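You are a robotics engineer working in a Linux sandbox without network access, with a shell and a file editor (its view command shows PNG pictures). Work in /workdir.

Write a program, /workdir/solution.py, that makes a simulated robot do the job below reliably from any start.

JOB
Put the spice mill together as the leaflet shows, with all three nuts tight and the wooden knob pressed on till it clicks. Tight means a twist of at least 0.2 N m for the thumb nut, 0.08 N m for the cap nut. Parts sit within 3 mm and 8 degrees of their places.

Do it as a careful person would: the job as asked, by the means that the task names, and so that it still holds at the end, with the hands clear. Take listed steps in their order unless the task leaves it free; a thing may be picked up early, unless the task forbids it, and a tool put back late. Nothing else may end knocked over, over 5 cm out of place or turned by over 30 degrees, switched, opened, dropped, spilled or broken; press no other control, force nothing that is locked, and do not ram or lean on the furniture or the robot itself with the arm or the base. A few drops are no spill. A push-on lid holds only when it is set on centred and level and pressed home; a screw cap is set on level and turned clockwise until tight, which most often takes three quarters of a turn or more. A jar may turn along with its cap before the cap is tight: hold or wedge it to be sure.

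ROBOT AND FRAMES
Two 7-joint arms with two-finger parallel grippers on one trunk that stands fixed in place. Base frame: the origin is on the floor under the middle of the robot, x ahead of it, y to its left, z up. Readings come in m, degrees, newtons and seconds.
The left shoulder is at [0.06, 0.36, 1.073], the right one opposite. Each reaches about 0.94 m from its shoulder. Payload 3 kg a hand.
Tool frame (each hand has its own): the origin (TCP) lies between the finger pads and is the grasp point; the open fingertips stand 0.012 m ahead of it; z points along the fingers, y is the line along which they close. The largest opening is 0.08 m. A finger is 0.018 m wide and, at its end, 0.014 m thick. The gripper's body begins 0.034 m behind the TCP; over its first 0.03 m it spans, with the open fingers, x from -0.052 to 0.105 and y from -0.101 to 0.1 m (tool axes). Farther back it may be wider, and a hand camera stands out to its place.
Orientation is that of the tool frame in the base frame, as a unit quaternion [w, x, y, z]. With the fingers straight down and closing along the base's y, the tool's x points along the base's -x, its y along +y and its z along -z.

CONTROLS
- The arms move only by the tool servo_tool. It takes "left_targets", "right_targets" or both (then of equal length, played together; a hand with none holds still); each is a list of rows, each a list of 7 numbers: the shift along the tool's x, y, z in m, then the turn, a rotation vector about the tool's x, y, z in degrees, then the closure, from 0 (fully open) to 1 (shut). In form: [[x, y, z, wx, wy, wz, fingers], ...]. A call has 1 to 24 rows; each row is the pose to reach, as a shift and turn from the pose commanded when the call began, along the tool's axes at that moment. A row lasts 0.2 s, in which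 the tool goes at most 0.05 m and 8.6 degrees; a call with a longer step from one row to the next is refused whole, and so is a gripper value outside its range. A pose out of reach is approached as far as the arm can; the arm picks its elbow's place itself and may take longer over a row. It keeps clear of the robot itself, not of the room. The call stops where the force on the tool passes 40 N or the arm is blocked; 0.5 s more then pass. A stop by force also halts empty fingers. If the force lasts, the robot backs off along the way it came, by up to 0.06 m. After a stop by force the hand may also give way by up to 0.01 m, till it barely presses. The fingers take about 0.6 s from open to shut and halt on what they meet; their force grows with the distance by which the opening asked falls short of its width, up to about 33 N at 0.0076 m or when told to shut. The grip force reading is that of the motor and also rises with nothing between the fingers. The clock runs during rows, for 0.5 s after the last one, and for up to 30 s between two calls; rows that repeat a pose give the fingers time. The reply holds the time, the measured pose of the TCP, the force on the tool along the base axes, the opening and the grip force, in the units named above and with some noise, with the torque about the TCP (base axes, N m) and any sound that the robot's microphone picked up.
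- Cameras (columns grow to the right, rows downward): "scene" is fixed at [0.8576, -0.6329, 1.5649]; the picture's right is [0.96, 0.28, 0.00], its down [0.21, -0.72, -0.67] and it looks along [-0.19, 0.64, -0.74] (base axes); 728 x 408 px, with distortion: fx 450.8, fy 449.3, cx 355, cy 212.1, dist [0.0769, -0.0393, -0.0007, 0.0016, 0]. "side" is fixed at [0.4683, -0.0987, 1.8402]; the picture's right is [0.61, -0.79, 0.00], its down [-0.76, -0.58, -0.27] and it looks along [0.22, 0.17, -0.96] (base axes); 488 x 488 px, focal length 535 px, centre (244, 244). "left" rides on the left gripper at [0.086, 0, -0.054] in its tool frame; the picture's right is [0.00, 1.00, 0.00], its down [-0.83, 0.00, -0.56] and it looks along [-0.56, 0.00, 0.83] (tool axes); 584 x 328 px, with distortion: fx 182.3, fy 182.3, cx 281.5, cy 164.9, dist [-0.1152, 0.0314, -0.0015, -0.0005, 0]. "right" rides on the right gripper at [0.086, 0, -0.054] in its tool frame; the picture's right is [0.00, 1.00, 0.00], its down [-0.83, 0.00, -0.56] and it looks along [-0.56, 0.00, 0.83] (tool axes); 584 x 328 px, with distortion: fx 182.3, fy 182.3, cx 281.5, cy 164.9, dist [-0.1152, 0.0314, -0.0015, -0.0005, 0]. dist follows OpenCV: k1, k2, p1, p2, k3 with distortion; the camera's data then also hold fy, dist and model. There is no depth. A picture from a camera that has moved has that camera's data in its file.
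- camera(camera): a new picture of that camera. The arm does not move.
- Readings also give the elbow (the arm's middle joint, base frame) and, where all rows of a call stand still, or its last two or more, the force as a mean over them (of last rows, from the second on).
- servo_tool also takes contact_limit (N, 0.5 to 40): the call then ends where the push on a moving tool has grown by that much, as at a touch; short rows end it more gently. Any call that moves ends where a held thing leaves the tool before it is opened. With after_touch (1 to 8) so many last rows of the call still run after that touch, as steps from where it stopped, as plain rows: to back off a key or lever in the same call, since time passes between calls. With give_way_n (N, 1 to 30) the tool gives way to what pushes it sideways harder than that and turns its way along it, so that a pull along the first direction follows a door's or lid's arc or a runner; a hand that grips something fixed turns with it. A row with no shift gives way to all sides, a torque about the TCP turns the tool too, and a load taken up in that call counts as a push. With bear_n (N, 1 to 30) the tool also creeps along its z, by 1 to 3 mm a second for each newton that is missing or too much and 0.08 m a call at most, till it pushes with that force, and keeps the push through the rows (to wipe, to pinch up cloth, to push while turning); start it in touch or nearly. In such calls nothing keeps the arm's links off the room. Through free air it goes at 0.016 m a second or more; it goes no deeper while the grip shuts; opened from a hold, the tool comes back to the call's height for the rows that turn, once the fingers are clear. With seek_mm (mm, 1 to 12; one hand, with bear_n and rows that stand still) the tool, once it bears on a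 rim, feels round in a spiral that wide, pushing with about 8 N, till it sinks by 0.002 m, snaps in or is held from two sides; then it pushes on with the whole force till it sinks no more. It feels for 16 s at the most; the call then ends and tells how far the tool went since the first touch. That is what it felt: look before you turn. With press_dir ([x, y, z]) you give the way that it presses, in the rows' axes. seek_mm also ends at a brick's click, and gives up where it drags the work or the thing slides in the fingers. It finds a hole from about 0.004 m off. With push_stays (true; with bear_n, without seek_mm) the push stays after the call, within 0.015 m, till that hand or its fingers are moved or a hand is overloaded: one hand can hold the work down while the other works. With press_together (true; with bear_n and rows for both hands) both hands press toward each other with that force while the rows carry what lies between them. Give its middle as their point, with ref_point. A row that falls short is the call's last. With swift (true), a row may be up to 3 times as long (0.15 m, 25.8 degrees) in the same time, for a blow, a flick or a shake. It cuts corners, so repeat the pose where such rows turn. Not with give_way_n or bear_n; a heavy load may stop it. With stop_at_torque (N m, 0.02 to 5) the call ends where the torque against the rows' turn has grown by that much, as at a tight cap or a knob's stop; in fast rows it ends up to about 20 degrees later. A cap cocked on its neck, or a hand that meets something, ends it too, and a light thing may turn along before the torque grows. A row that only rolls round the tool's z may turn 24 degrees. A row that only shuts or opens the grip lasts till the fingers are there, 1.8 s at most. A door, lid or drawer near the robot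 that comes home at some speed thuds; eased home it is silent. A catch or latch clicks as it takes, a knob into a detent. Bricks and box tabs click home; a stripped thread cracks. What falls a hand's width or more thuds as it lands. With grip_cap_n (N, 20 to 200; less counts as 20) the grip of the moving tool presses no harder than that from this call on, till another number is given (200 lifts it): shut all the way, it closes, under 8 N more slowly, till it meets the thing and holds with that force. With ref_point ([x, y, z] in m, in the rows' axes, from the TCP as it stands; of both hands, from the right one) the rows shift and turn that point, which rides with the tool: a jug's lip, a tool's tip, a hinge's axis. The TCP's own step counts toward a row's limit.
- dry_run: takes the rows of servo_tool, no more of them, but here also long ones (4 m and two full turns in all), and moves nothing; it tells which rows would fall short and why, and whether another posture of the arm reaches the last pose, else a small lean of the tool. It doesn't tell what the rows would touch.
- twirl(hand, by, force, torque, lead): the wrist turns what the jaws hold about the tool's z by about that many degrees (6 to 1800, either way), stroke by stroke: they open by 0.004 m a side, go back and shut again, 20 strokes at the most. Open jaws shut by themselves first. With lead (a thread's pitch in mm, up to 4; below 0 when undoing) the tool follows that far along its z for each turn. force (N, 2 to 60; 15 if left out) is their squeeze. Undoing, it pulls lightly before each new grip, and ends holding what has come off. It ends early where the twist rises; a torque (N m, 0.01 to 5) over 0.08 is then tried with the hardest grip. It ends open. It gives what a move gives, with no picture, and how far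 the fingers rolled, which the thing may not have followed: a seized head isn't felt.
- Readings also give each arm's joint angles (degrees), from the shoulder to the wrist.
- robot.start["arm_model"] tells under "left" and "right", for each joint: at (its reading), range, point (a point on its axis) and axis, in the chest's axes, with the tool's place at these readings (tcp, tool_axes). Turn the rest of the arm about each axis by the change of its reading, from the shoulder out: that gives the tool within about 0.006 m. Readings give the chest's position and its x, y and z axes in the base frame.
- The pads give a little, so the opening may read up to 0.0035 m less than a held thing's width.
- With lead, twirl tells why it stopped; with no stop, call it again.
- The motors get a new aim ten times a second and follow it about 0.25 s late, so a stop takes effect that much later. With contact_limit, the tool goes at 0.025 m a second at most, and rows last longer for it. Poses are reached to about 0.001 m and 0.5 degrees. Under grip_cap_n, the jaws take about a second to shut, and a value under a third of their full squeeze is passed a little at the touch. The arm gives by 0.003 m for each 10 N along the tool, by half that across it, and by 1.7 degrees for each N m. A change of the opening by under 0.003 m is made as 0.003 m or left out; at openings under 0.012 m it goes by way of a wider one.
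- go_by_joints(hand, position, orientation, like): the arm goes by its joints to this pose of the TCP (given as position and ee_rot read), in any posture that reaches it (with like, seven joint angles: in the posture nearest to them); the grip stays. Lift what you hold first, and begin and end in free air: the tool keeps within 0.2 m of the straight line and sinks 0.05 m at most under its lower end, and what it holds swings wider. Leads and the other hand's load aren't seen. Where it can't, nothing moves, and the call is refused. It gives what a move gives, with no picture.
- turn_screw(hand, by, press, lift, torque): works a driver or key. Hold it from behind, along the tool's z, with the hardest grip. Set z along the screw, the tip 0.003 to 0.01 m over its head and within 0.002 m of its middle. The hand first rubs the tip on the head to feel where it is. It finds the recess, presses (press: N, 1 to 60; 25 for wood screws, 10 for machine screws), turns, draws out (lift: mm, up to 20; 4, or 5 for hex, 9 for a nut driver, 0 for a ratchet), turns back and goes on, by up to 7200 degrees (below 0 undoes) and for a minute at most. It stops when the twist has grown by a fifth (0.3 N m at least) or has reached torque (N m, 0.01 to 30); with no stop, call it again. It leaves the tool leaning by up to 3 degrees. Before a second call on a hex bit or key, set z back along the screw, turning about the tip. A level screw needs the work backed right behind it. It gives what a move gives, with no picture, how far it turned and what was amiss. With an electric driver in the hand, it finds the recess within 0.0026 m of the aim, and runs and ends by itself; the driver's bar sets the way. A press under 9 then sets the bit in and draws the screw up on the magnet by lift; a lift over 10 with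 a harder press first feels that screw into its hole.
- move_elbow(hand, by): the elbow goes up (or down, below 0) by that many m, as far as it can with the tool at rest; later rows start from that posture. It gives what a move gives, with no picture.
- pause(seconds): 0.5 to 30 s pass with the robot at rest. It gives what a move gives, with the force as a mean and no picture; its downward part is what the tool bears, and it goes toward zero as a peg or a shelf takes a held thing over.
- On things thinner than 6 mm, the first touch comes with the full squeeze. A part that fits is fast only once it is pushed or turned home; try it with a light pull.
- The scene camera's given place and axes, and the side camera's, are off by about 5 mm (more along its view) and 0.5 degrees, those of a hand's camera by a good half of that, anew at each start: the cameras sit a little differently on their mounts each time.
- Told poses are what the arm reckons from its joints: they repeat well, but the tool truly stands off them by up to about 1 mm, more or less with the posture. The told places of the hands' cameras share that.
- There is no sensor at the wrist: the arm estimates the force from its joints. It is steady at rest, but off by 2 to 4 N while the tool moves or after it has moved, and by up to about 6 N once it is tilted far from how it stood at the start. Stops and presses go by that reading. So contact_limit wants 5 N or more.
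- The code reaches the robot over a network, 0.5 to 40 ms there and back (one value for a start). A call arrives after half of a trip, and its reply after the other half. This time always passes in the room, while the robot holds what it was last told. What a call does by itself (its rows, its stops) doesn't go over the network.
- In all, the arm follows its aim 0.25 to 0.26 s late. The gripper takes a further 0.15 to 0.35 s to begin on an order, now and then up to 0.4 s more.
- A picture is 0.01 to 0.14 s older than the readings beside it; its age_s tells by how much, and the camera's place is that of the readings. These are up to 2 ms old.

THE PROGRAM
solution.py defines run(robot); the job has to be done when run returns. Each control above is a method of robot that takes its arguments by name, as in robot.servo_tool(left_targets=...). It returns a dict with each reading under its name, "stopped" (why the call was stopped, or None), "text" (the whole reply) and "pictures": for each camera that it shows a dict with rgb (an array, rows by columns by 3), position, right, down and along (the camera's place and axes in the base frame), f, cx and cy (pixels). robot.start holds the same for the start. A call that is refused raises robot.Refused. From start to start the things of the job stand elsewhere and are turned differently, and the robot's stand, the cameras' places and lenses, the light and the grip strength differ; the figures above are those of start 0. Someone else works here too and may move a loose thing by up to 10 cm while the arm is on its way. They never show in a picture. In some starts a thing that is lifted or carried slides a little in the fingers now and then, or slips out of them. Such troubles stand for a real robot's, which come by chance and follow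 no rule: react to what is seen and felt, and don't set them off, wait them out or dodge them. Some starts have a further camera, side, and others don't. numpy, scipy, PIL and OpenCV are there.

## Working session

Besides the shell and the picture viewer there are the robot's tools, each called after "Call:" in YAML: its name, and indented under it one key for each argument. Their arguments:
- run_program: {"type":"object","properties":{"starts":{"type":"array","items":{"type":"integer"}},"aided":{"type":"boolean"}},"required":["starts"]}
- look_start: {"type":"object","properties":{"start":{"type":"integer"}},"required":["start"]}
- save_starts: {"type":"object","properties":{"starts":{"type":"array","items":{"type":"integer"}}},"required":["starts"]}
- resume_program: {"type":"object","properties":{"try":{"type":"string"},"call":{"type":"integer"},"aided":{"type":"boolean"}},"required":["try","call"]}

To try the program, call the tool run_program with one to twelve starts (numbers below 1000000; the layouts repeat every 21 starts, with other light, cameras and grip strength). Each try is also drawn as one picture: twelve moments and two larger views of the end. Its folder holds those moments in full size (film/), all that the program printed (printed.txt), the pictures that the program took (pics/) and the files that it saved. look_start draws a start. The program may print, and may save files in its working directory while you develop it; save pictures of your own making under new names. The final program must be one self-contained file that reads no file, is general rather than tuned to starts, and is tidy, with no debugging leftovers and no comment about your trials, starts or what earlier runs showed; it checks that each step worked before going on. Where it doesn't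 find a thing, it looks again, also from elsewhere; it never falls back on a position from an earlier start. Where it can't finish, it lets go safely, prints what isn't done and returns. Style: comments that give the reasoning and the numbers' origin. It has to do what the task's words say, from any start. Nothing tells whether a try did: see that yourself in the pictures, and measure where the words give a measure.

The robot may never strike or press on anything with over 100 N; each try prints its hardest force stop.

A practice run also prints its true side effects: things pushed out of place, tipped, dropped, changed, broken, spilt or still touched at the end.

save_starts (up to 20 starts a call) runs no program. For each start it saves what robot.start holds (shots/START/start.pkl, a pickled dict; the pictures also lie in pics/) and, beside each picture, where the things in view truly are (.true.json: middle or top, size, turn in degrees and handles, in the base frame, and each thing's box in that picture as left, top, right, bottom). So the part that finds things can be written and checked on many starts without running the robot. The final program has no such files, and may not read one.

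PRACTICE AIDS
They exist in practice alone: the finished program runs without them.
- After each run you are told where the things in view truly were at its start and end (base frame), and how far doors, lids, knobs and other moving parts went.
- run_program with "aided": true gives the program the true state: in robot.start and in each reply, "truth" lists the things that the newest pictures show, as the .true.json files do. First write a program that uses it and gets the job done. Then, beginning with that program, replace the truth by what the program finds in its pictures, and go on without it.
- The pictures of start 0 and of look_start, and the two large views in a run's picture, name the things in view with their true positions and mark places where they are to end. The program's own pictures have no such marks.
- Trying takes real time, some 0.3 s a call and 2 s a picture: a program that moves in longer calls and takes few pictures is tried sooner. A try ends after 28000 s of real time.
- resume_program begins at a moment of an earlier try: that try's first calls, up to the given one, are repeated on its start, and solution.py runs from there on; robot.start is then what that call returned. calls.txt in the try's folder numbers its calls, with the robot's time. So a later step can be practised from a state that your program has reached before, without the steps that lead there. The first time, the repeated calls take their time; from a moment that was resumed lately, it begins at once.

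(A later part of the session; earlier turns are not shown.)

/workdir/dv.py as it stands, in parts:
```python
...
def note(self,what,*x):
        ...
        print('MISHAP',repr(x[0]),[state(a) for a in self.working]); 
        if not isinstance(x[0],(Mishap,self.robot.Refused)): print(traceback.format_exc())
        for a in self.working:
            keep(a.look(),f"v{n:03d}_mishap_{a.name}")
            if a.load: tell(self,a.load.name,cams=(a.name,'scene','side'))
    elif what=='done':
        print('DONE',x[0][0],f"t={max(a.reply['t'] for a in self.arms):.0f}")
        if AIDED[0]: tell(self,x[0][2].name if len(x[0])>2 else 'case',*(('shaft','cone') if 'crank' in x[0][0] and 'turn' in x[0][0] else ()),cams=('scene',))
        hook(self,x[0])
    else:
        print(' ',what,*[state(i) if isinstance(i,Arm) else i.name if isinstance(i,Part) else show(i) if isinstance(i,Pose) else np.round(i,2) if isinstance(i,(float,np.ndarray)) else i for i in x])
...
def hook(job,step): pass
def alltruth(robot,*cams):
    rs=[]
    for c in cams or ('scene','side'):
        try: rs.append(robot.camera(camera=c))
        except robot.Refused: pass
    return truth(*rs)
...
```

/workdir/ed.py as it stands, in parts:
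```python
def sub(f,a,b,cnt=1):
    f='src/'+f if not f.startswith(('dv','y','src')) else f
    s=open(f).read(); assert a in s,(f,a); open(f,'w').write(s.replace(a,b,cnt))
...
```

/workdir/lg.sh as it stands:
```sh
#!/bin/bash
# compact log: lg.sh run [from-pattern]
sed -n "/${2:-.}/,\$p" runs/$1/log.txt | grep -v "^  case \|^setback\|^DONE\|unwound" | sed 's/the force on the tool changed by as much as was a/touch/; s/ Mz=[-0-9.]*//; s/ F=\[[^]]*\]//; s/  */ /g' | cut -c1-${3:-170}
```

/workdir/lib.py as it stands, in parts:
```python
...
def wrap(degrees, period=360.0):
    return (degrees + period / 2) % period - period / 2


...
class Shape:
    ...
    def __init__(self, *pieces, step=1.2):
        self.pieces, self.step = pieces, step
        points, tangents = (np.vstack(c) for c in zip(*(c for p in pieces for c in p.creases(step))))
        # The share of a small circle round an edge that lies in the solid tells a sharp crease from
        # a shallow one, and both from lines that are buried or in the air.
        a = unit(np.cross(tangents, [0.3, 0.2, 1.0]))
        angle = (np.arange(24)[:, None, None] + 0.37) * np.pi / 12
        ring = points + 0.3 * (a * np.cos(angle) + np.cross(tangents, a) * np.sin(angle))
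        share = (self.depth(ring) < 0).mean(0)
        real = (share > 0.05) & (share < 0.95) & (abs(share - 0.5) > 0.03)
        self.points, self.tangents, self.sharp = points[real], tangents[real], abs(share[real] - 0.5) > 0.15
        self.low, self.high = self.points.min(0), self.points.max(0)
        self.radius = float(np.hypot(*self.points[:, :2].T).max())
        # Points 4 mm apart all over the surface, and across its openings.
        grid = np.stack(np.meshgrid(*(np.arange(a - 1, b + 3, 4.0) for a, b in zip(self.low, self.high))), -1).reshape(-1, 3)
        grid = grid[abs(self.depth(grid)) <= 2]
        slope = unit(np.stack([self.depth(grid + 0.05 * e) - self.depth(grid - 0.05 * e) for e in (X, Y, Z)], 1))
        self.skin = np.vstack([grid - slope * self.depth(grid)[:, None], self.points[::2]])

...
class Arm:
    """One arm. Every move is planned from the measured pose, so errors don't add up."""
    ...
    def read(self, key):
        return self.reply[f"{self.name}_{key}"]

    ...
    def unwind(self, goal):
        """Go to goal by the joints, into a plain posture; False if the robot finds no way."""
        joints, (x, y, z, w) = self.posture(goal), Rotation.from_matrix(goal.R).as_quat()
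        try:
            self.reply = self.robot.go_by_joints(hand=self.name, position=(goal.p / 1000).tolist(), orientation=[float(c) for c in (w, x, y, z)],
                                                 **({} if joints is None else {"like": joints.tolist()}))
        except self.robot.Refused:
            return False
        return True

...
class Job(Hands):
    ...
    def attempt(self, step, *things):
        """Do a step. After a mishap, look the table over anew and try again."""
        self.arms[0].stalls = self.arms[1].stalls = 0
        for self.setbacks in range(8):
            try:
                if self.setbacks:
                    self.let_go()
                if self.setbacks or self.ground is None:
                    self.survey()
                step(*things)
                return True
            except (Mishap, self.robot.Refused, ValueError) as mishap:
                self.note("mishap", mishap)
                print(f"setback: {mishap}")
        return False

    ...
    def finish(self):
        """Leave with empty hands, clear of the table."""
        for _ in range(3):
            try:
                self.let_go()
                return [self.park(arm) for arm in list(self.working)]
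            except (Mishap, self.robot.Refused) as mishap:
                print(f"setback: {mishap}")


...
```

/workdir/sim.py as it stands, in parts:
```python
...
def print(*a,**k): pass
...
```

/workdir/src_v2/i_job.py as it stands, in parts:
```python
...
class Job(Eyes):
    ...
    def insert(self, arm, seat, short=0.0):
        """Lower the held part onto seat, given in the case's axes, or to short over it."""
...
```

```bash
cd /workdir && ./lg.sh 043_start181 'DONE mount the shaft' 170 | sed -n '1,200p' | grep -v "found\|confirm" | awk 'NR<16 || /MISHAP|truth|plan|sight|inspect|shaft/' | head -44; grep -c "insert.*cone" runs/04[0-3]_*/log.txt | sed 's/runs.//; s/.log.txt//' | awk -F: '$2>2' | tr '\n' ' '
```

```text
 truth shaft [785. 59. 800.] tilt 0 | in case [ 0. 0. 60.] -11
plan cone at [815.7 323.5 740. ] yaw -22.9 lean 0.0: None
plan cone at [815.7 323.5 740. ] yaw -22.9 lean 0.0: None
plan hopper at [777.5 404.3 740. ] yaw 0.0 lean 0.0: left cost 0.2 tilt 43->43 wind 10->10 goal [675. 265. 740.] yaw 0.0 lean 0.0 t=202
 grasped t=219 p=[784.5 365.6 779.2] w=4.2 g=38.6 4.0
plan cone at [815.7 323.5 740. ] yaw -22.9 lean 0.0: left cost 9.7 tilt 42->42 wind 267->-18 goal [784.3 58.8 830. ] yaw 52.5 lean 0.0 t=231
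 grasped t=252 p=[815.8 329.8 761.1] w=24.4 g=39.0 25.5
 #62 sight cone moved [ 0.5 -0.5 0. ] -18.2 q 0.80 | slid [ 0.5 -0.5 0. ] q 0.80 w=24.4
 insert t=282 p=[777.9 59.7 870.6] w=24.4 g=38.6 touch cone 25.51 [0. 0. 0.] 0
 insert t=287 p=[779. 59.6 871.8] w=24.4 g=38.8 touch cone 26.71 [0.78 0.45 0. ] 0
 insert t=291 p=[777.3 60.6 870.3] w=24.4 g=39.0 touch cone 25.21 [0. 0.9 0. ] 0
 insert t=296 p=[776.7 59.4 870. ] w=24.4 g=39.2 touch cone 24.91 [-0.78 0.45 0. ] 0
 insert t=302 p=[777. 58.3 870.2] w=24.4 g=39.4 touch cone 25.11 [-0.78 -0.45 0. ] 0
 insert t=305 p=[777.7 58.4 870.4] w=24.4 g=39.3 touch cone 25.31 [-0. -0.9 0. ] 0
 insert t=309 p=[779. 58.2 871.7] w=24.4 g=39.1 touch cone 26.61 [ 0.78 -0.45 0. ] 0
MISHAP Mishap('the cone does not go onto its place') ['t=458 p=[780.8 59.9 874.3] w=24.2 g=38.9 ']
 truth cone [787. 60. 852.] tilt 0 | in case [ -1.8 1.3 112. ] 111
plan cone at [816. 322.9 740. ] yaw 37.6 lean 0.0: left cost 9.6 tilt 42->42 wind 268->-18 goal [785.6 59.3 830. ] yaw 112.5 lean 0.0 t=537
 #125 sight cone moved [ 0.3 -0.8 0. ] -2.4 q 0.76 | slid [ 0.3 -0.8 0. ] q 0.76 w=24.2
 #129 inspect cone high -0.3 lean 0 q 0.74
 truth cone [785. 59. 824.] tilt 0 | in case [ 0. 0. 84.] 109
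plan ring at [669.5 393.3 740. ] yaw 1.8 lean 0.0: left cost 9.1 tilt 42->42 wind 212->-27 goal [784.7 58.6 824. ] yaw 122.6 lean 0.0 t=600
 #136 sight ring moved [-0.2 -0.3 0. ] 0.0 q 0.83 | slid [-0.3 -0.3 -0.5] q 0.80 w=44.7
 #140 inspect ring high -0.5 lean 0 q 0.93
 truth ring [784. 60. 824.] tilt 0 | in case [-0.4 -1.3 84. ] 119
plan hopper at [676.5 268. 740. ] yaw 0.1 lean 0.0: right cost 2.1 tilt 43->43 wind -10->-57 goal [784.4 58.7 837. ] yaw -47.5 lean 0.0 t=653
 #147 sight hopper moved [ 1.3 -2.8 0. ] 0.0 q 0.68 | slid [-1. -3.8 3.9] q 0.82 w=4.4
 #151 inspect hopper high 1.3 lean 0 q 0.96
 truth hopper [785. 60. 837.] tilt 0 | in case [-0.9 -0.5 97. ] -23
plan bridge at [ 855.9 -120.6 740. ] yaw 104.9 lean 0.0: None
plan bridge at [ 855.9 -120.6 740. ] yaw 104.9 lean 0.0: None
plan spacer at [ 796.5 -158.6 740. ] yaw 0.0 lean 0.0: right cost 1.0 tilt 35->35 wind -10->-20 goal [ 675. -155. 740.] yaw -10.0 lean 0.0 t=696
plan bridge at [ 816.9 -187.4 741.5] yaw 101.9 lean 0.4: right cost 6.0 tilt 10->10 wind -78->63 goal [785.8 58.4 880. ] yaw -117.4 lean 0.0 t=752
 #171 sight bridge moved [ 0.4 -0.7 0. ] -0.1 q 0.91 | slid [-0.2 -0.4 -0.7] q 0.53 w=25.5
 #175 inspect bridge high 1.3 lean 0 q 0.93
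 truth bridge [785. 59. 880.] tilt 0 | in case [ 0. 0. 140.] -180
plan bush at [749.8 -92.9 740. ] yaw 0.0 lean 0.0: left cost 4.7 tilt 35->35 wind 10->53 goal [785.5 58.2 880. ] yaw 42.6 lean 0.0 t=807
 #182 sight bush moved [ 0.4 -0.2 0. ] 0.0 q 0.89 | slid [0.7 0.3 1.4] q 0.89 w=22.4
 #186 inspect bush high 1.1 lean 0 q 0.91
 truth bush [784. 59. 880.] tilt 0 | in case [ 0.5 -0.9 140. ] 99
plan thumb nut at [ 688. -316.8 740. ] yaw 0.0 lean 0.0: right cost 1.3 tilt 35->35 wind -30->33 goal [807.1 103.5 896. ] yaw 62.6 lean 0.0 t=851
 #193 sight thumb nut moved [-0.3 -1.1 0. ] 0.0 q 0.94 | slid [ 0.1 -0.9 1. ] q 0.91 w=25.5
 #200 inspect thumb nut high 1.1 lean 0 q 0.97
 truth thumb nut [ 762. -226. 740.] tilt 0 | in case [264.4 108.9 0. ] 21
040_start129:3 040_start138:3 043_start181:38 
```

```bash
cd /workdir && cat > e_.py <<'E'
from ed import *
sub('a_geom.py','''        self.radius = float(np.hypot(*self.points[:, :2].T).max())
''','')
sub('j_job.py','''            except (Mishap, self.robot.Refused, ValueError) as mishap:
''','''            except Exception as mishap:  # also a refused call, or a fit that a poor picture has left without edges
''')
sub('j_job.py','''            except (Mishap, self.robot.Refused) as mishap:
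''','''            except Exception as mishap:
''')
sub('d_arm.py','''        except self.robot.Refused:
            return False
''','''        except self.robot.Refused:
            return False
''')
sub('dv.py','''        hook(self,x[0])''','''        if AIDED[0] and (self.parts['thumb nut'].turned or 'tighten' in x[0][0]):
            T=alltruth(self.robot,'scene'); Y_=lambda a,b: round(wrap(T[a].yaw-T[b].yaw)) if a in T and b in T else None
            print('    REL',x[0][0],'| nuts',sorted((round(T[k].p[1]),Y_(k,'case')) for k in T if 'thumb' in k and 'case' in T),'| cap-shaft',Y_('cap nut','shaft'),'crank-shaft',Y_('crank','shaft'))
        hook(self,x[0])''')
open('dv.py','a').write('''
_unwind=Arm.unwind
def unwind(self,goal):
    real=self.robot
    class Spy:
        Refused=real.Refused
        def go_by_joints(s,**k):
            try: return real.go_by_joints(**k)
            except real.Refused as e: print('  REFUSED',str(e)[:300]); raise
    self.robot=Spy()
    try: return _unwind(self,goal)
    finally: self.robot=real
Arm.unwind=unwind
''')
E
python3 e_.py && grep -n "radius" src/*.py | grep -v a_geom; python3 final.py; cat lib.py dv.py y1.py > solution.py; python3 -c "import ast;ast.parse(open('solution.py').read())"; grep -n "\.radius" sim.py land.py dv.py y5.py | head -3
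```

```text
src/e_plan.py:156:    return min(float(np.linalg.norm(cloud - middle, axis=1).min(initial=500.0)) - radius
src/e_plan.py:157:               for middle, radius in ((wrist, 75), (wrist + side, 55), (wrist - side, 55)))
unused in outlines {'step', 'eye'}
attrs never read set() 2034 lines, longest 160
```

Call:
run_program:
  starts: [189,190,191,192,193,194,195,196,197,219,226,229]
  aided: true

```text
start 189: the program ran to its end; ended at 1540 s after 745 calls; force stops 0; side effects: none; picture: runs/044_start189/film.png
truly, at the start (base frame, m): mill case middle [0.765, 0.087, 0.82], turned -102.0 degrees; spice drawer middle [0.656, 0.23, 0.761], turned -90.0 degrees; mill shaft middle [0.779, 0.236, 0.813], turned -80.0 degrees; cone burr middle [0.688, 0.297, 0.752], turned -55.0 degrees; ring burr middle [0.688, 0.372, 0.75], turned -98.0 degrees; brass hopper middle [0.918, 0.339, 0.761], turned -116.0 degrees; iron bridge middle [0.839, -0.101, 0.745], turned -103.0 degrees; bronze bush middle [0.666, -0.091, 0.75], turned -62.0 degrees; spacer ring middle [0.76, -0.121, 0.746], turned -114.0 degrees; crank arm middle [0.63, -0.004, 0.753], turned -90.0 degrees; thumb nut middle [0.715, -0.176, 0.748], turned -83.0 degrees; thumb nut middle [0.772, -0.304, 0.748], turned -67.0 degrees; cap nut middle [0.745, -0.24, 0.751], turned -75.0 degrees; wooden knob middle [0.597, -0.163, 0.757], turned -93.0 degrees; shaft holder middle [0.779, 0.236, 0.753], turned -80.0 degrees
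truly, at the end (base frame, m): mill case middle [0.764, 0.087, 0.82], turned -102.0 degrees; spice drawer middle [0.741, 0.091, 0.775], turned -102.0 degrees; mill shaft middle [0.764, 0.087, 0.866], turned -162.0 degrees; cone burr middle [0.764, 0.087, 0.836], turned -162.0 degrees; ring burr middle [0.764, 0.087, 0.834], turned -162.0 degrees; brass hopper middle [0.765, 0.087, 0.858], turned -128.0 degrees; iron bridge middle [0.764, 0.086, 0.885], turned -102.0 degrees; bronze bush middle [0.764, 0.087, 0.89], turned -58.0 degrees; spacer ring middle [0.763, 0.087, 0.906], turned -73.0 degrees; crank arm middle [0.755, 0.046, 0.924], turned -101.0 degrees; thumb nut middle [0.775, 0.136, 0.897], turned -41.0 degrees; thumb nut middle [0.754, 0.038, 0.897], turned -64.0 degrees; cap nut middle [0.763, 0.087, 0.933], turned -67.0 degrees; wooden knob middle [0.747, 0.003, 0.937], turned -74.0 degrees; shaft holder middle [0.779, 0.237, 0.753], turned -80.0 degrees; star knob middle [0.67, 0.695, 0.751], turned -90.0 degrees
the spice mill is put together | mishaps 1

start 190: the program ran to its end; ended at 1476 s after 709 calls; force stops 0; side effects: none; picture: runs/044_start190/film.png
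truly, at the start (base frame, m): mill case middle [0.764, 0.073, 0.82], turned -93.0 degrees; spice drawer middle [0.676, 0.277, 0.761], turned -107.0 degrees; mill shaft middle [0.868, 0.247, 0.813], turned -111.0 degrees; cone burr middle [0.784, 0.292, 0.752], turned -77.0 degrees; ring burr middle [0.694, 0.388, 0.75], turned -95.0 degrees; brass hopper middle [0.914, 0.366, 0.761], turned -108.0 degrees; iron bridge middle [0.817, -0.124, 0.745], turned -89.0 degrees; bronze bush middle [0.714, -0.088, 0.75], turned -99.0 degrees; spacer ring middle [0.764, -0.091, 0.746], turned -94.0 degrees; crank arm middle [0.635, 0.02, 0.753], turned -79.0 degrees; thumb nut middle [0.72, -0.203, 0.748], turned -61.0 degrees; thumb nut middle [0.871, -0.332, 0.748], turned -69.0 degrees; cap nut middle [0.794, -0.272, 0.751], turned -79.0 degrees; wooden knob middle [0.783, -0.222, 0.757], turned -109.0 degrees; shaft holder middle [0.868, 0.247, 0.753], turned -111.0 degrees
truly, at the end (base frame, m): mill case middle [0.764, 0.073, 0.82], turned -93.0 degrees; spice drawer middle [0.74, 0.074, 0.775], turned -93.0 degrees; mill shaft middle [0.764, 0.074, 0.866], turned -93.0 degrees; cone burr middle [0.764, 0.073, 0.836], turned -93.0 degrees; ring burr middle [0.764, 0.073, 0.834], turned -153.0 degrees; brass hopper middle [0.764, 0.073, 0.858], turned -129.0 degrees; iron bridge middle [0.764, 0.074, 0.885], turned -93.0 degrees; bronze bush middle [0.764, 0.073, 0.89], turned -107.0 degrees; spacer ring middle [0.764, 0.073, 0.906], turned -113.0 degrees; crank arm middle [0.762, 0.032, 0.924], turned -93.0 degrees; thumb nut middle [0.761, 0.023, 0.897], turned -67.0 degrees; thumb nut middle [0.766, 0.123, 0.897], turned -66.0 degrees; cap nut middle [0.764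, 0.074, 0.933], turned 11.0 degrees; wooden knob middle [0.76, -0.012, 0.937], turned -98.0 degrees; star knob middle [0.67, 0.695, 0.751], turned -90.0 degrees
the spice mill is put together | mishaps 0

start 191: the program ran to its end; ended at 1510 s after 760 calls; force stops 0; side effects: none; picture: runs/044_start191/film.png
truly, at the start (base frame, m): mill case middle [0.784, 0.086, 0.82], turned -116.0 degrees; spice drawer middle [0.65, 0.25, 0.761], turned -97.0 degrees; mill shaft middle [0.797, 0.249, 0.813], turned -100.0 degrees; cone burr middle [0.765, 0.325, 0.752], turned -93.0 degrees; ring burr middle [0.611, 0.336, 0.75], turned -82.0 degrees; brass hopper middle [0.85, 0.395, 0.761], turned -74.0 degrees; iron bridge middle [0.836, -0.162, 0.745], turned -103.0 degrees; bronze bush middle [0.816, -0.058, 0.75], turned -84.0 degrees; spacer ring middle [0.675, -0.166, 0.746], turned -114.0 degrees; crank arm middle [0.604, -0.069, 0.753], turned -61.0 degrees; thumb nut middle [0.711, -0.24, 0.748], turned -96.0 degrees; thumb nut middle [0.738, -0.306, 0.748], turned -114.0 degrees; cap nut middle [0.905, -0.232, 0.751], turned -96.0 degrees; wooden knob middle [0.616, -0.157, 0.757], turned -61.0 degrees
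truly, at the end (base frame, m): mill case middle [0.784, 0.085, 0.82], turned -115.0 degrees; spice drawer middle [0.763, 0.096, 0.775], turned -115.0 degrees; mill shaft middle [0.784, 0.085, 0.866], turned -175.0 degrees; cone burr middle [0.784, 0.085, 0.836], turned 180.0 degrees; ring burr middle [0.784, 0.086, 0.834], turned -175.0 degrees; brass hopper middle [0.785, 0.085, 0.858], turned -97.0 degrees; iron bridge middle [0.784, 0.085, 0.885], turned -115.0 degrees; bronze bush middle [0.784, 0.084, 0.89], turned -100.0 degrees; spacer ring middle [0.785, 0.084, 0.906], turned -63.0 degrees; crank arm middle [0.767, 0.046, 0.924], turned -115.0 degrees; thumb nut middle [0.763, 0.04, 0.897], turned -134.0 degrees; thumb nut middle [0.806, 0.13, 0.897], turned -70.0 degrees; cap nut middle [0.785, 0.084, 0.933], turned -132.0 degrees; wooden knob middle [0.748, 0.007, 0.937], turned -38.0 degrees; shaft holder middle [0.797, 0.25, 0.753], turned -100.0 degrees; star knob middle [0.67, 0.695, 0.751], turned -90.0 degrees
the spice mill is put together | mishaps 1

start 192: the program ran to its end; ended at 1490 s after 730 calls; force stops 0; side effects: none; picture: runs/044_start192/film.png
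truly, at the start (base frame, m): mill case middle [0.743, 0.07, 0.82], turned -105.0 degrees; spice drawer middle [0.69, 0.24, 0.761], turned -88.0 degrees; mill shaft middle [0.858, 0.214, 0.813], turned -84.0 degrees; cone burr middle [0.739, 0.315, 0.752], turned -69.0 degrees; ring burr middle [0.621, 0.35, 0.75], turned -125.0 degrees; brass hopper middle [0.844, 0.392, 0.761], turned -109.0 degrees; iron bridge middle [0.881, -0.144, 0.745], turned -89.0 degrees; bronze bush middle [0.831, -0.064, 0.75], turned -103.0 degrees; spacer ring middle [0.782, -0.083, 0.746], turned -78.0 degrees; crank arm middle [0.684, -0.118, 0.753], turned -74.0 degrees; thumb nut middle [0.799, -0.246, 0.748], turned -104.0 degrees; thumb nut middle [0.741, -0.211, 0.748], turned -112.0 degrees; cap nut middle [0.783, -0.297, 0.751], turned -72.0 degrees; wooden knob middle [0.606, -0.109, 0.757], turned -52.0 degrees
truly, at the end (base frame, m): mill case middle [0.743, 0.07, 0.82], turned -105.0 degrees; spice drawer middle [0.72, 0.077, 0.775], turned -105.0 degrees; mill shaft middle [0.743, 0.07, 0.866], turned -105.0 degrees; cone burr middle [0.743, 0.071, 0.836], turned -164.0 degrees; ring burr middle [0.743, 0.071, 0.834], turned 135.0 degrees; brass hopper middle [0.744, 0.07, 0.858], turned -133.0 degrees; iron bridge middle [0.744, 0.071, 0.885], turned -105.0 degrees; bronze bush middle [0.743, 0.07, 0.89], turned -90.0 degrees; spacer ring middle [0.743, 0.07, 0.906], turned -103.0 degrees; crank arm middle [0.732, 0.03, 0.924], turned -105.0 degrees; thumb nut middle [0.756, 0.119, 0.897], turned -119.0 degrees; thumb nut middle [0.73, 0.022, 0.897], turned -129.0 degrees; cap nut middle [0.743, 0.07, 0.933], turned -46.0 degrees; wooden knob middle [0.721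, -0.012, 0.937], turned -46.0 degrees
the spice mill is put together | mishaps 0

start 193: the program ran to its end; ended at 1577 s after 759 calls; force stops 0; side effects: none; picture: runs/044_start193/film.png
truly, at the start (base frame, m): mill case middle [0.781, 0.046, 0.82], turned -77.0 degrees; spice drawer middle [0.625, 0.243, 0.761], turned -98.0 degrees; mill shaft middle [0.783, 0.222, 0.813], turned -73.0 degrees; cone burr middle [0.743, 0.308, 0.752], turned -103.0 degrees; ring burr middle [0.636, 0.344, 0.75], turned -124.0 degrees; brass hopper middle [0.904, 0.304, 0.761], turned -94.0 degrees; iron bridge middle [0.837, -0.152, 0.745], turned -76.0 degrees; bronze bush middle [0.756, -0.101, 0.75], turned -107.0 degrees; spacer ring middle [0.761, -0.155, 0.746], turned -105.0 degrees; crank arm middle [0.661, -0.038, 0.753], turned -79.0 degrees; thumb nut middle [0.777, -0.223, 0.748], turned -108.0 degrees; thumb nut middle [0.813, -0.312, 0.748], turned -85.0 degrees; cap nut middle [0.899, -0.299, 0.751], turned -82.0 degrees; wooden knob middle [0.714, -0.3, 0.757], turned -122.0 degrees; shaft holder middle [0.783, 0.222, 0.753], turned -73.0 degrees
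truly, at the end (base frame, m): mill case middle [0.752, 0.048, 0.82], turned -78.0 degrees; spice drawer middle [0.729, 0.043, 0.775], turned -78.0 degrees; mill shaft middle [0.752, 0.048, 0.866], turned -79.0 degrees; cone burr middle [0.752, 0.047, 0.836], turned -138.0 degrees; ring burr middle [0.752, 0.047, 0.834], turned 162.0 degrees; brass hopper middle [0.753, 0.048, 0.858], turned -116.0 degrees; iron bridge middle [0.752, 0.048, 0.885], turned 102.0 degrees; bronze bush middle [0.752, 0.048, 0.89], turned -122.0 degrees; spacer ring middle [0.752, 0.049, 0.906], turned -78.0 degrees; crank arm middle [0.76, 0.008, 0.924], turned -79.0 degrees; thumb nut middle [0.762, -0.001, 0.897], turned -82.0 degrees; thumb nut middle [0.741, 0.096, 0.897], turned -57.0 degrees; cap nut middle [0.752, 0.049, 0.933], turned -39.0 degrees; wooden knob middle [0.768, -0.035, 0.937], turned -97.0 degrees; shaft holder middle [0.783, 0.223, 0.753], turned -73.0 degrees; star knob middle [0.67, 0.695, 0.751], turned -90.0 degrees
the spice mill is put together | mishaps 0

start 194: the program ran to its end; ended at 1800 s after 960 calls; force stops 0; side effects: none; picture: runs/044_start194/film.png
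truly, at the start (base frame, m): mill case middle [0.753, 0.057, 0.82], turned -62.0 degrees; spice drawer middle [0.71, 0.221, 0.761], turned -78.0 degrees; mill shaft middle [0.82, 0.206, 0.813], turned -84.0 degrees; cone burr middle [0.786, 0.339, 0.752], turned -98.0 degrees; ring burr middle [0.687, 0.362, 0.75], turned -66.0 degrees; brass hopper middle [0.923, 0.3, 0.761], turned -82.0 degrees; iron bridge middle [0.824, -0.135, 0.745], turned -97.0 degrees; bronze bush middle [0.698, -0.092, 0.75], turned -70.0 degrees; spacer ring middle [0.761, -0.154, 0.746], turned -90.0 degrees; crank arm middle [0.593, -0.068, 0.753], turned -84.0 degrees; thumb nut middle [0.725, -0.216, 0.748], turned -115.0 degrees; thumb nut middle [0.779, -0.279, 0.748], turned -67.0 degrees; cap nut middle [0.727, -0.298, 0.751], turned -105.0 degrees; wooden knob middle [0.661, -0.181, 0.757], turned -62.0 degrees
truly, at the end (base frame, m): mill case middle [0.741, 0.06, 0.82], turned -62.0 degrees; spice drawer middle [0.72, 0.049, 0.775], turned -62.0 degrees; mill shaft middle [0.741, 0.06, 0.866], turned -62.0 degrees; cone burr middle [0.741, 0.06, 0.836], turned -65.0 degrees; ring burr middle [0.741, 0.059, 0.834], turned -122.0 degrees; brass hopper middle [0.742, 0.059, 0.858], turned -62.0 degrees; iron bridge middle [0.741, 0.059, 0.885], turned -62.0 degrees; bronze bush middle [0.741, 0.06, 0.89], turned -44.0 degrees; spacer ring middle [0.741, 0.059, 0.906], turned -74.0 degrees; crank arm middle [0.761, 0.022, 0.924], turned -62.0 degrees; thumb nut middle [0.765, 0.016, 0.897], turned -122.0 degrees; thumb nut middle [0.718, 0.104, 0.897], turned -66.0 degrees; cap nut middle [0.741, 0.059, 0.933], turned -27.0 degrees; wooden knob middle [0.781, -0.016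, 0.937], turned -63.0 degrees; star knob middle [0.67, 0.695, 0.751], turned -90.0 degrees
the spice mill is put together | mishaps 3

start 195: the program ran to its end; ended at 1555 s after 719 calls; force stops 0; side effects: none; picture: runs/044_start195/film.png
truly, at the start (base frame, m): mill case middle [0.777, 0.089, 0.82], turned -90.0 degrees; spice drawer middle [0.662, 0.221, 0.761], turned -85.0 degrees; mill shaft middle [0.776, 0.228, 0.813], turned -83.0 degrees; cone burr middle [0.758, 0.311, 0.752], turned -67.0 degrees; ring burr middle [0.709, 0.404, 0.75], turned -92.0 degrees; brass hopper middle [0.9, 0.318, 0.761], turned -89.0 degrees; iron bridge middle [0.857, -0.1, 0.745], turned -103.0 degrees; bronze bush middle [0.786, -0.108, 0.75], turned -94.0 degrees; spacer ring middle [0.731, -0.034, 0.746], turned -121.0 degrees; crank arm middle [0.708, -0.131, 0.753], turned -101.0 degrees; thumb nut middle [0.792, -0.202, 0.748], turned -110.0 degrees; thumb nut middle [0.857, -0.308, 0.748], turned -66.0 degrees; cap nut middle [0.717, -0.232, 0.751], turned -94.0 degrees; wooden knob middle [0.779, -0.283, 0.757], turned -108.0 degrees; shaft holder middle [0.776, 0.228, 0.753], turned -83.0 degrees
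truly, at the end (base frame, m): mill case middle [0.776, 0.089, 0.82], turned -89.0 degrees; spice drawer middle [0.753, 0.089, 0.775], turned -89.0 degrees; mill shaft middle [0.777, 0.089, 0.866], turned -151.0 degrees; cone burr middle [0.777, 0.089, 0.836], turned -94.0 degrees; ring burr middle [0.776, 0.09, 0.834], turned -149.0 degrees; brass hopper middle [0.777, 0.089, 0.858], turned -96.0 degrees; iron bridge middle [0.776, 0.089, 0.885], turned -89.0 degrees; bronze bush middle [0.777, 0.088, 0.89], turned -75.0 degrees; spacer ring middle [0.777, 0.088, 0.906], turned -136.0 degrees; crank arm middle [0.777, 0.046, 0.924], turned -90.0 degrees; thumb nut middle [0.777, 0.039, 0.897], turned -111.0 degrees; thumb nut middle [0.775, 0.139, 0.897], turned -22.0 degrees; cap nut middle [0.777, 0.088, 0.933], turned -54.0 degrees; wooden knob middle [0.777, 0.002, 0.936], turned -80.0 degrees; shaft holder middle [0.775, 0.228, 0.753], turned -83.0 degrees; star knob middle [0.67, 0.695, 0.751], turned -90.0 degrees
the spice mill is put together | mishaps 0

start 196: the program ran to its end; ended at 1626 s after 813 calls; force stops 0; side effects: none; picture: runs/044_start196/film.png
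truly, at the start (base frame, m): mill case middle [0.804, 0.091, 0.82], turned -88.0 degrees; spice drawer middle [0.648, 0.158, 0.761], turned -100.0 degrees; mill shaft middle [0.811, 0.232, 0.813], turned -64.0 degrees; cone burr middle [0.741, 0.319, 0.752], turned -102.0 degrees; ring burr middle [0.689, 0.374, 0.75], turned -90.0 degrees; brass hopper middle [0.841, 0.363, 0.761], turned -89.0 degrees; iron bridge middle [0.848, -0.106, 0.745], turned -94.0 degrees; bronze bush middle [0.784, -0.06, 0.75], turned -78.0 degrees; spacer ring middle [0.686, -0.107, 0.746], turned -117.0 degrees; crank arm middle [0.622, -0.004, 0.753], turned -70.0 degrees; thumb nut middle [0.789, -0.205, 0.748], turned -108.0 degrees; thumb nut middle [0.825, -0.329, 0.748], turned -62.0 degrees; cap nut middle [0.777, -0.273, 0.751], turned -110.0 degrees; wooden knob middle [0.677, -0.219, 0.757], turned -120.0 degrees
truly, at the end (base frame, m): mill case middle [0.785, 0.089, 0.82], turned -92.0 degrees; spice drawer middle [0.761, 0.09, 0.775], turned -92.0 degrees; mill shaft middle [0.785, 0.09, 0.866], turned -92.0 degrees; cone burr middle [0.785, 0.09, 0.836], turned -154.0 degrees; ring burr middle [0.785, 0.089, 0.834], turned -152.0 degrees; brass hopper middle [0.785, 0.088, 0.858], turned -108.0 degrees; iron bridge middle [0.785, 0.089, 0.885], turned 88.0 degrees; bronze bush middle [0.785, 0.089, 0.89], turned -107.0 degrees; spacer ring middle [0.786, 0.09, 0.906], turned -83.0 degrees; crank arm middle [0.784, 0.048, 0.924], turned -93.0 degrees; thumb nut middle [0.783, 0.039, 0.897], turned -76.0 degrees; thumb nut middle [0.786, 0.139, 0.897], turned -65.0 degrees; cap nut middle [0.786, 0.09, 0.933], turned -52.0 degrees; wooden knob middle [0.781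, 0.005, 0.937], turned -91.0 degrees; star knob middle [0.67, 0.695, 0.751], turned -90.0 degrees; shaft holder middle [0.811, 0.232, 0.753], turned -64.0 degrees
the spice mill is put together | mishaps 1

start 197: the program ran to its end; ended at 1580 s after 805 calls; force stops 0; side effects: none; picture: runs/044_start197/film.png
truly, at the start (base frame, m): mill case middle [0.751, 0.073, 0.82], turned -98.0 degrees; spice drawer middle [0.623, 0.218, 0.761], turned -96.0 degrees; mill shaft middle [0.792, 0.242, 0.813], turned -67.0 degrees; cone burr middle [0.772, 0.356, 0.752], turned -71.0 degrees; ring burr middle [0.653, 0.362, 0.75], turned -61.0 degrees; brass hopper middle [0.88, 0.366, 0.761], turned -111.0 degrees; iron bridge middle [0.822, -0.152, 0.745], turned -78.0 degrees; bronze bush middle [0.641, 0.056, 0.75], turned -74.0 degrees; spacer ring middle [0.74, -0.092, 0.746], turned -68.0 degrees; crank arm middle [0.612, -0.132, 0.753], turned -123.0 degrees; thumb nut middle [0.737, -0.208, 0.748], turned -69.0 degrees; thumb nut middle [0.702, -0.287, 0.748], turned -73.0 degrees; cap nut middle [0.799, -0.249, 0.751], turned -88.0 degrees; wooden knob middle [0.665, -0.215, 0.757], turned -103.0 degrees; shaft holder middle [0.792, 0.242, 0.753], turned -67.0 degrees
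truly, at the end (base frame, m): mill case middle [0.751, 0.073, 0.82], turned -98.0 degrees; spice drawer middle [0.728, 0.076, 0.775], turned -98.0 degrees; mill shaft middle [0.751, 0.073, 0.866], turned -159.0 degrees; cone burr middle [0.751, 0.072, 0.836], turned 141.0 degrees; ring burr middle [0.751, 0.073, 0.834], turned -158.0 degrees; brass hopper middle [0.752, 0.073, 0.858], turned -137.0 degrees; iron bridge middle [0.751, 0.073, 0.885], turned -98.0 degrees; bronze bush middle [0.752, 0.072, 0.89], turned -88.0 degrees; spacer ring middle [0.752, 0.072, 0.906], turned -74.0 degrees; crank arm middle [0.745, 0.03, 0.924], turned -99.0 degrees; thumb nut middle [0.744, 0.023, 0.897], turned -37.0 degrees; thumb nut middle [0.758, 0.122, 0.897], turned -91.0 degrees; cap nut middle [0.752, 0.072, 0.933], turned -116.0 degrees; wooden knob middle [0.739, -0.013, 0.937], turned -89.0 degrees; shaft holder middle [0.792, 0.242, 0.753], turned -67.0 degrees; star knob middle [0.67, 0.695, 0.751], turned -90.0 degrees
the spice mill is put together | mishaps 1

start 219: the program ran to its end; ended at 1473 s after 675 calls; force stops 0; side effects: none; picture: runs/044_start219/film.png
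truly, at the start (base frame, m): mill case middle [0.755, 0.069, 0.82], turned -78.0 degrees; spice drawer middle [0.715, 0.216, 0.761], turned -81.0 degrees; mill shaft middle [0.827, 0.252, 0.813], turned -81.0 degrees; cone burr middle [0.758, 0.294, 0.752], turned -63.0 degrees; ring burr middle [0.599, 0.306, 0.75], turned -68.0 degrees; brass hopper middle [0.873, 0.372, 0.761], turned -53.0 degrees; iron bridge middle [0.826, -0.152, 0.745], turned -89.0 degrees; bronze bush middle [0.641, -0.026, 0.75], turned -105.0 degrees; spacer ring middle [0.756, -0.172, 0.746], turned -95.0 degrees; crank arm middle [0.676, -0.133, 0.753], turned -114.0 degrees; thumb nut middle [0.768, -0.232, 0.748], turned -91.0 degrees; thumb nut middle [0.803, -0.341, 0.748], turned -78.0 degrees; cap nut middle [0.878, -0.292, 0.751], turned -114.0 degrees; wooden knob middle [0.578, -0.151, 0.757], turned -100.0 degrees; shaft holder middle [0.827, 0.252, 0.753], turned -81.0 degrees
truly, at the end (base frame, m): mill case middle [0.755, 0.069, 0.82], turned -78.0 degrees; spice drawer middle [0.732, 0.064, 0.775], turned -78.0 degrees; mill shaft middle [0.756, 0.069, 0.866], turned -139.0 degrees; cone burr middle [0.755, 0.069, 0.836], turned -136.0 degrees; ring burr middle [0.755, 0.07, 0.834], turned -79.0 degrees; brass hopper middle [0.756, 0.069, 0.858], turned -72.0 degrees; iron bridge middle [0.755, 0.069, 0.885], turned -78.0 degrees; bronze bush middle [0.756, 0.068, 0.89], turned -93.0 degrees; spacer ring middle [0.756, 0.068, 0.906], turned -69.0 degrees; crank arm middle [0.764, 0.027, 0.924], turned -79.0 degrees; thumb nut middle [0.765, 0.02, 0.897], turned -78.0 degrees; thumb nut middle [0.745, 0.118, 0.897], turned -65.0 degrees; cap nut middle [0.756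, 0.068, 0.933], turned -112.0 degrees; wooden knob middle [0.772, -0.016, 0.936], turned -98.0 degrees; star knob middle [0.67, 0.695, 0.751], turned -90.0 degrees; shaft holder middle [0.827, 0.252, 0.753], turned -81.0 degrees
the spice mill is put together | mishaps 0

start 226: the program ran to its end; ended at 1646 s after 836 calls; force stops 0; side effects: none; picture: runs/044_start226/film.png
truly, at the start (base frame, m): mill case middle [0.79, 0.061, 0.82], turned -60.0 degrees; spice drawer middle [0.703, 0.255, 0.761], turned -120.0 degrees; mill shaft middle [0.849, 0.224, 0.813], turned -89.0 degrees; cone burr middle [0.759, 0.364, 0.752], turned -101.0 degrees; ring burr middle [0.682, 0.372, 0.75], turned -124.0 degrees; brass hopper middle [0.86, 0.39, 0.761], turned -82.0 degrees; iron bridge middle [0.848, -0.149, 0.745], turned -83.0 degrees; bronze bush middle [0.679, -0.092, 0.75], turned -62.0 degrees; spacer ring middle [0.714, -0.151, 0.746], turned -99.0 degrees; crank arm middle [0.602, -0.118, 0.753], turned -76.0 degrees; thumb nut middle [0.713, -0.269, 0.748], turned -113.0 degrees; thumb nut middle [0.781, -0.218, 0.748], turned -71.0 degrees; cap nut middle [0.896, -0.272, 0.751], turned -60.0 degrees; wooden knob middle [0.659, -0.159, 0.757], turned -102.0 degrees; shaft holder middle [0.849, 0.224, 0.753], turned -89.0 degrees
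truly, at the end (base frame, m): mill case middle [0.752, 0.075, 0.82], turned -61.0 degrees; spice drawer middle [0.732, 0.064, 0.775], turned -61.0 degrees; mill shaft middle [0.752, 0.075, 0.866], turned -62.0 degrees; cone burr middle [0.752, 0.075, 0.836], turned -123.0 degrees; ring burr middle [0.752, 0.075, 0.834], turned 179.0 degrees; brass hopper middle [0.752, 0.075, 0.858], turned -124.0 degrees; iron bridge middle [0.752, 0.075, 0.885], turned 120.0 degrees; bronze bush middle [0.752, 0.075, 0.89], turned -14.0 degrees; spacer ring middle [0.752, 0.075, 0.906], turned -44.0 degrees; crank arm middle [0.772, 0.039, 0.924], turned -62.0 degrees; thumb nut middle [0.777, 0.031, 0.897], turned -43.0 degrees; thumb nut middle [0.728, 0.119, 0.897], turned -62.0 degrees; cap nut middle [0.752, 0.075, 0.933], turned 20.0 degrees; wooden knob middle [0.793, 0.0, 0.937], turned -73.0 degrees; star knob middle [0.67, 0.695, 0.751], turned -90.0 degrees
the spice mill is put together | mishaps 1

start 229: the program ran to its end; ended at 1595 s after 1482 calls; force stops 0; side effects: mill nut1 is still touched; picture: runs/044_start229/film.png
truly, at the start (base frame, m): mill case middle [0.793, 0.077, 0.82], turned -60.0 degrees; spice drawer middle [0.705, 0.232, 0.761], turned -89.0 degrees; mill shaft middle [0.83, 0.222, 0.813], turned -88.0 degrees; cone burr middle [0.793, 0.285, 0.752], turned -82.0 degrees; ring burr middle [0.691, 0.317, 0.75], turned -123.0 degrees; brass hopper middle [0.939, 0.329, 0.761], turned -64.0 degrees; iron bridge middle [0.83, -0.116, 0.745], turned -97.0 degrees; bronze bush middle [0.732, -0.053, 0.75], turned -96.0 degrees; spacer ring middle [0.762, -0.181, 0.746], turned -89.0 degrees; crank arm middle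 [0.643, -0.096, 0.753], turned -84.0 degrees; thumb nut middle [0.713, -0.108, 0.748], turned -84.0 degrees; thumb nut middle [0.765, -0.266, 0.748], turned -62.0 degrees; cap nut middle [0.78, -0.317, 0.751], turned -113.0 degrees; wooden knob middle [0.591, -0.236, 0.757], turned -66.0 degrees; shaft holder middle [0.83, 0.222, 0.753], turned -88.0 degrees
truly, at the end (base frame, m): mill case middle [0.757, 0.089, 0.82], turned -61.0 degrees; spice drawer middle [0.736, 0.078, 0.775], turned -61.0 degrees; mill shaft middle [0.757, 0.089, 0.866], turned -102.0 degrees; brass hopper middle [0.757, 0.09, 0.858], turned -49.0 degrees; iron bridge middle [0.757, 0.089, 0.885], turned -61.0 degrees; bronze bush middle [0.757, 0.089, 0.89], turned -76.0 degrees; spacer ring middle [0.783, 0.044, 0.896], turned -17.0 degrees; crank arm middle [0.643, -0.096, 0.753], turned -84.0 degrees; thumb nut middle [0.732, 0.133, 0.903], turned -57.0 degrees; thumb nut middle [0.737, -0.151, 0.93], turned -64.0 degrees; cap nut middle [0.78, -0.317, 0.751], turned -113.0 degrees; wooden knob middle [0.591, -0.236, 0.757], turned -66.0 degrees; mill leaflet middle [1.01, 0.042, 0.873], turned -92.0 degrees; shaft holder middle [0.83, 0.222, 0.753], turned -88.0 degrees
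not done: mount the second thumb nut; tighten the second thumb nut; tighten the thumb nut; mount the spacer; mount the crank; mount the cap nut; tighten the cap nut; set the knob on; press the knob home; turn the crank along the bridge | mishaps 13
```

```bash
cd /workdir; ./lg.sh 044_start229 'DONE mount the bridge' 230 | grep -v "found.*err [0-3]\.[0-9] \|unwind\|^ *[~^]" | awk '/insert/{c++; if(c>3) next} !/insert/{c=0} {print}' | head -90
```

```text
 truth bridge [757. 89. 880.] tilt 0 | in case [ 0. 0. 140.] 0
plan bush at [732.4 -52.6 740. ] yaw 0.0 lean 0.0: left cost 4.0 tilt 35->35 wind 10->29 goal [756.7 90.4 880. ] yaw 19.4 lean 0.0 t=793
 #202 confirm bush moved [-1.2 0.8] 0.0 lean 0 q 0.86
 #203 confirm bush moved [ 0.5 -0. ] 0.0 lean 0 q 0.86
 #204 confirm bush moved [-0.1 -0.2] 0.0 lean 0 q 0.87
 grasped t=807 p=[731.9 -52.3 766.4] w=22.4 g=38.2 23.4
 #206 sight bush moved [0.5 0.1 0. ] 0.0 q 0.91 | slid [ 0.3 0. -0.5] q 0.91 w=22.4
 insert t=821 p=[756.8 89.8 906.4] w=22.4 g=37.6 bush 0.01 [0. 0. 0.] 0
 #210 inspect bush high 1.1 lean 0 q 0.91
 truth bush [757. 90. 880.] tilt 0 | in case [ -0.9 0.5 140. ] -15
plan thumb nut at [ 713.4 -108. 740. ] yaw 0.0 lean 0.0: right cost 0.5 tilt 35->35 wind -20->19 goal [731.9 134.6 896. ] yaw 39.5 lean 0.0 t=827
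 #213 confirm thumb nut moved [-0.5 -0.6] 0.0 lean 0 q 0.79
 #214 confirm thumb nut moved [0.6 0.4] 0.0 lean 0 q 0.82
 #215 confirm thumb nut moved [-0.5 0.3] 0.0 lean 0 q 0.87
 grasped t=846 p=[ 712.9 -108. 758.7] w=26.2 g=38.0 26.8
MISHAP Mishap('the thumb nut was held up or lost') ['t=847 p=[ 712.9 -108.2 783.8] w=0.0 g=29.9 the held thing left the tool; the commanded pose ']
 truth thumb nut [ 712. -109. 740.] tilt 0 | in case [ 151.4 -135.4 0. ] -26
 truth second thumb nut [ 765. -266. 740.] tilt 0 | in case [ 314.4 -165.1 0. ] -1
#218 survey t=884 cpu=129 {}
 #228 examined thumb nut 0.65 [ 712.8 -108.6 740. ] yaw 0.0 lean 0.0[err [ 0.8 0.4 -0.5] tilt 0]
plan thumb nut at [ 712.8 -108.6 740. ] yaw 0.0 lean 0.0: right cost 0.5 tilt 35->35 wind -20->19 goal [731.9 134.1 896. ] yaw 39.4 lean 0.0 t=907
 #233 confirm thumb nut moved [-0.2 -0.4] 0.0 lean 0 q 0.83
 #234 confirm thumb nut moved [-0. 0.3] 0.0 lean 0 q 0.77
 #235 confirm thumb nut moved [-0.4 -0. ] 0.0 lean 0 q 0.89
 grasped t=928 p=[ 711.7 -108.9 759.5] w=26.0 g=38.1 26.8
 #237 sight thumb nut moved [ 0.3 -0.2 0. ] 0.0 q 0.96 | slid [ 0.2 -0.2 -0.2] q 0.97 w=25.7
 insert t=943 p=[732.1 132.1 916. ] w=25.5 g=37.6 touch thumb nut 6.51 [0. 0. 0.] 0
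 #241 inspect thumb nut high 0.3 lean 0 q 0.93
 truth thumb nut [732. 133. 896.] tilt 0 | in case [-50.6 -0.5 156. ] 4
 truth second thumb nut [ 765. -266. 740.] tilt 0 | in case [ 314.4 -165.1 0. ] -1
plan second thumb nut at [ 765.1 -266.9 740. ] yaw 0.0 lean 0.0: right cost 1.0 tilt 35->35 wind -30->49 goal [782.3 44.9 896. ] yaw 79.2 lean 0.0 t=948
 #244 confirm second thumb nut moved [-0.1 0.4] 0.0 lean 0 q 0.83
 #245 confirm second thumb nut moved [0.2 0. ] 0.0 lean 0 q 0.86
 #246 confirm second thumb nut moved [-0.6 0.4] 0.0 lean 0 q 0.92
 grasped t=962 p=[ 764.5 -265.4 759.3] w=26.2 g=37.8 26.8
MISHAP Mishap('the right arm was held up on its way, or lost its load') ['t=967 p=[ 759.7 -146.6 814.8] w=0.0 g=28.1 the held thing left the tool; the commanded pose ']
 truth thumb nut [732. 133. 896.] tilt 0 | in case [-50.6 -0.5 156. ] 4
 truth second thumb nut [ 768. -175. 752.] tilt 0 | in case [ 236.2 -118.4 12. ] -2
#249 survey t=1002 cpu=143 {}
 found spacer 0.12 None
 #259 examined second thumb nut 0.45 [ 769.6 -180.6 740. ] yaw 0.0 lean 0.0[err [ 1.6 -5.6 -11.5] tilt 0]
 found second thumb nut 0.33 None
 #262 inspect second thumb nut high 11.1 lean 0 q 0.44
MISHAP Mishap('not found: spacer, second thumb nut') ['t=1032 p=[632.7 105.7 960.2] w=80.1 g=0.0 ']
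#266 survey t=1069 cpu=150 {}
 #272 examined spacer 0.35 [ 766.3 -173.4 740. ] yaw 0.0 lean 0.0[err [ 0.3 -0.4 0. ] tilt 0]
 found spacer 0.21 None
 #274 examined second thumb nut 0.48 [ 765.3 -172.6 740. ] yaw 0.0 lean 0.0[err [ -2.7 2.4 -11.5] tilt 0]
MISHAP Mishap('not found: spacer') ['t=1093 p=[ 777.4 -212.7 834.2] w=80.1 g=0.1 ']
#277 survey t=1130 cpu=157 {}
 #286 examined second thumb nut 0.38 [ 766.8 -175.4 740. ] yaw 0.0 lean 0.0[err [ -1.2 -0.4 -11.5] tilt 0]
 found second thumb nut 0.39 None
 #289 inspect second thumb nut high 17.5 lean 0 q 0.40
 found spacer 0.10 None
MISHAP Mishap('the second thumb nut was not found') ['t=1158 p=[635.4 104.3 957.2] w=80.1 g=0.1 ']
#294 survey t=1195 cpu=165 {}
 #300 examined spacer 0.21 [ 767.2 -171.8 753.9] yaw 147.9 lean 90.0[err [-3.8 4.3 7.9] tilt 0]
 found spacer 0.11 None
 #302 examined second thumb nut 0.39 [ 767.3 -172. 740. ] yaw 0.0 lean 0.0[err [ -0.7 3. -11.5] tilt 0]
 found second thumb nut 0.35 None
 #305 inspect second thumb nut high 1.6 lean 0 q 0.29
MISHAP Mishap('the second thumb nut was not found') ['t=1221 p=[632.5 73.1 957.8] w=80.1 g=0.0 ']
#307 survey t=1257 cpu=172 {}
 #313 examined spacer 0.22 [ 770.4 -170.6 753.9] yaw 124.2 lean 90.0[err [1.1 7.3 7.9] tilt 0]
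 found spacer 0.21 None
 #315 examined second thumb nut 0.48 [ 765.2 -173.7 740. ] yaw 0.0 lean 0.0[err [ -2.8 1.3 -11.5] tilt 0]
plan second thumb nut at [ 765.2 -173.7 740. ] yaw 0.0 lean 0.0: right cost 1.0 tilt 35->35 wind -20->49 goal [781. 47. 896.] yaw 69.3 lean 0.0 t=1279
 #320 confirm second thumb nut moved [-1. 0.1] 0.0 lean 0 q 0.59
 #321 confirm second thumb nut moved [ 1.8 -1.3] 0.0 lean 0 q 0.51
 #322 confirm second thumb nut moved [-0.5 1.2] 0.0 lean 0 q 0.39
 grasped t=1298 p=[ 765. -174.1 759.9] w=26.6 g=37.9 26.8
 #324 sight second thumb nut moved [-0.1 -0.2 0. ] 0.0 q 0.48 | slid [-1.1 -1.7 3.9] q 0.45 w=26.6
 insert t=1313 p=[782.5 44.7 913. ] w=26.6 g=37.9 second thumb nut 3.11 [0. 0. 0.] 0
 #328 inspect second thumb nut high 8.6 lean 0 q 0.90
MISHAP Mishap('the second thumb nut is not down on its place') ['t=1320 p=[634.4 104.6 958.2] w=32.6 g=0.0 ']
#330 survey t=1358 cpu=181 {}
 #333 inspect second thumb nut high 8.8 lean 0 q 0.80
 found spacer 0.00 None
plan second thumb nut at [781.3 47. 904.8] yaw 69.2 lean 0.0: left cost 0.7 tilt 25->25 wind -11->-11 goal [781.3 47. 896. ] yaw 69.4 lean 0.0 t=1364
 #340 confirm second thumb nut moved [4.3 1.9] 0.0 lean 0 q 0.82
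plan second thumb nut at [785.7 48.9 904.8] yaw 69.2 lean 0.0: left cost 0.7 tilt 25->25 wind -11->-11 goal [781.3 47. 896. ] yaw 69.4 lean 0.0 t=1370
 #342 confirm second thumb nut moved [-0.2 -0.1] 0.0 lean 0 q 0.67
 #343 confirm second thumb nut moved [ 0.1 -0.1] 0.0 lean 0 q 0.84
 #344 confirm second thumb nut moved [-0. -0.2] 0.0 lean 0 q 0.85
 grasped t=1382 p=[785.5 48.5 923.9] w=25.5 g=38.0 26.8
 #346 sight second thumb nut moved [0.2 0.2 0. ] 0.0 q 0.85 | slid [-0.6 0.3 -2. ] q 0.89 w=25.5
 insert t=1391 p=[781.4 46.6 923.9] w=25.5 g=38.3 touch second thumb nut 14.76 [0. 0. 0.] 0
 insert t=1396 p=[782.1 46.8 923.9] w=25.5 g=37.9 touch second thumb nut 14.76 [0.78 0.45 0. ] 0
 insert t=1401 p=[781.4 47.8 923.8] w=25.5 g=38.4 touch second thumb nut 14.66 [0. 0.9 0. ] 0
MISHAP Mishap('the second thumb nut does not go onto its place') ['t=1568 p=[783.3 47. 925.6] w=25.3 g=37.8 ']
```

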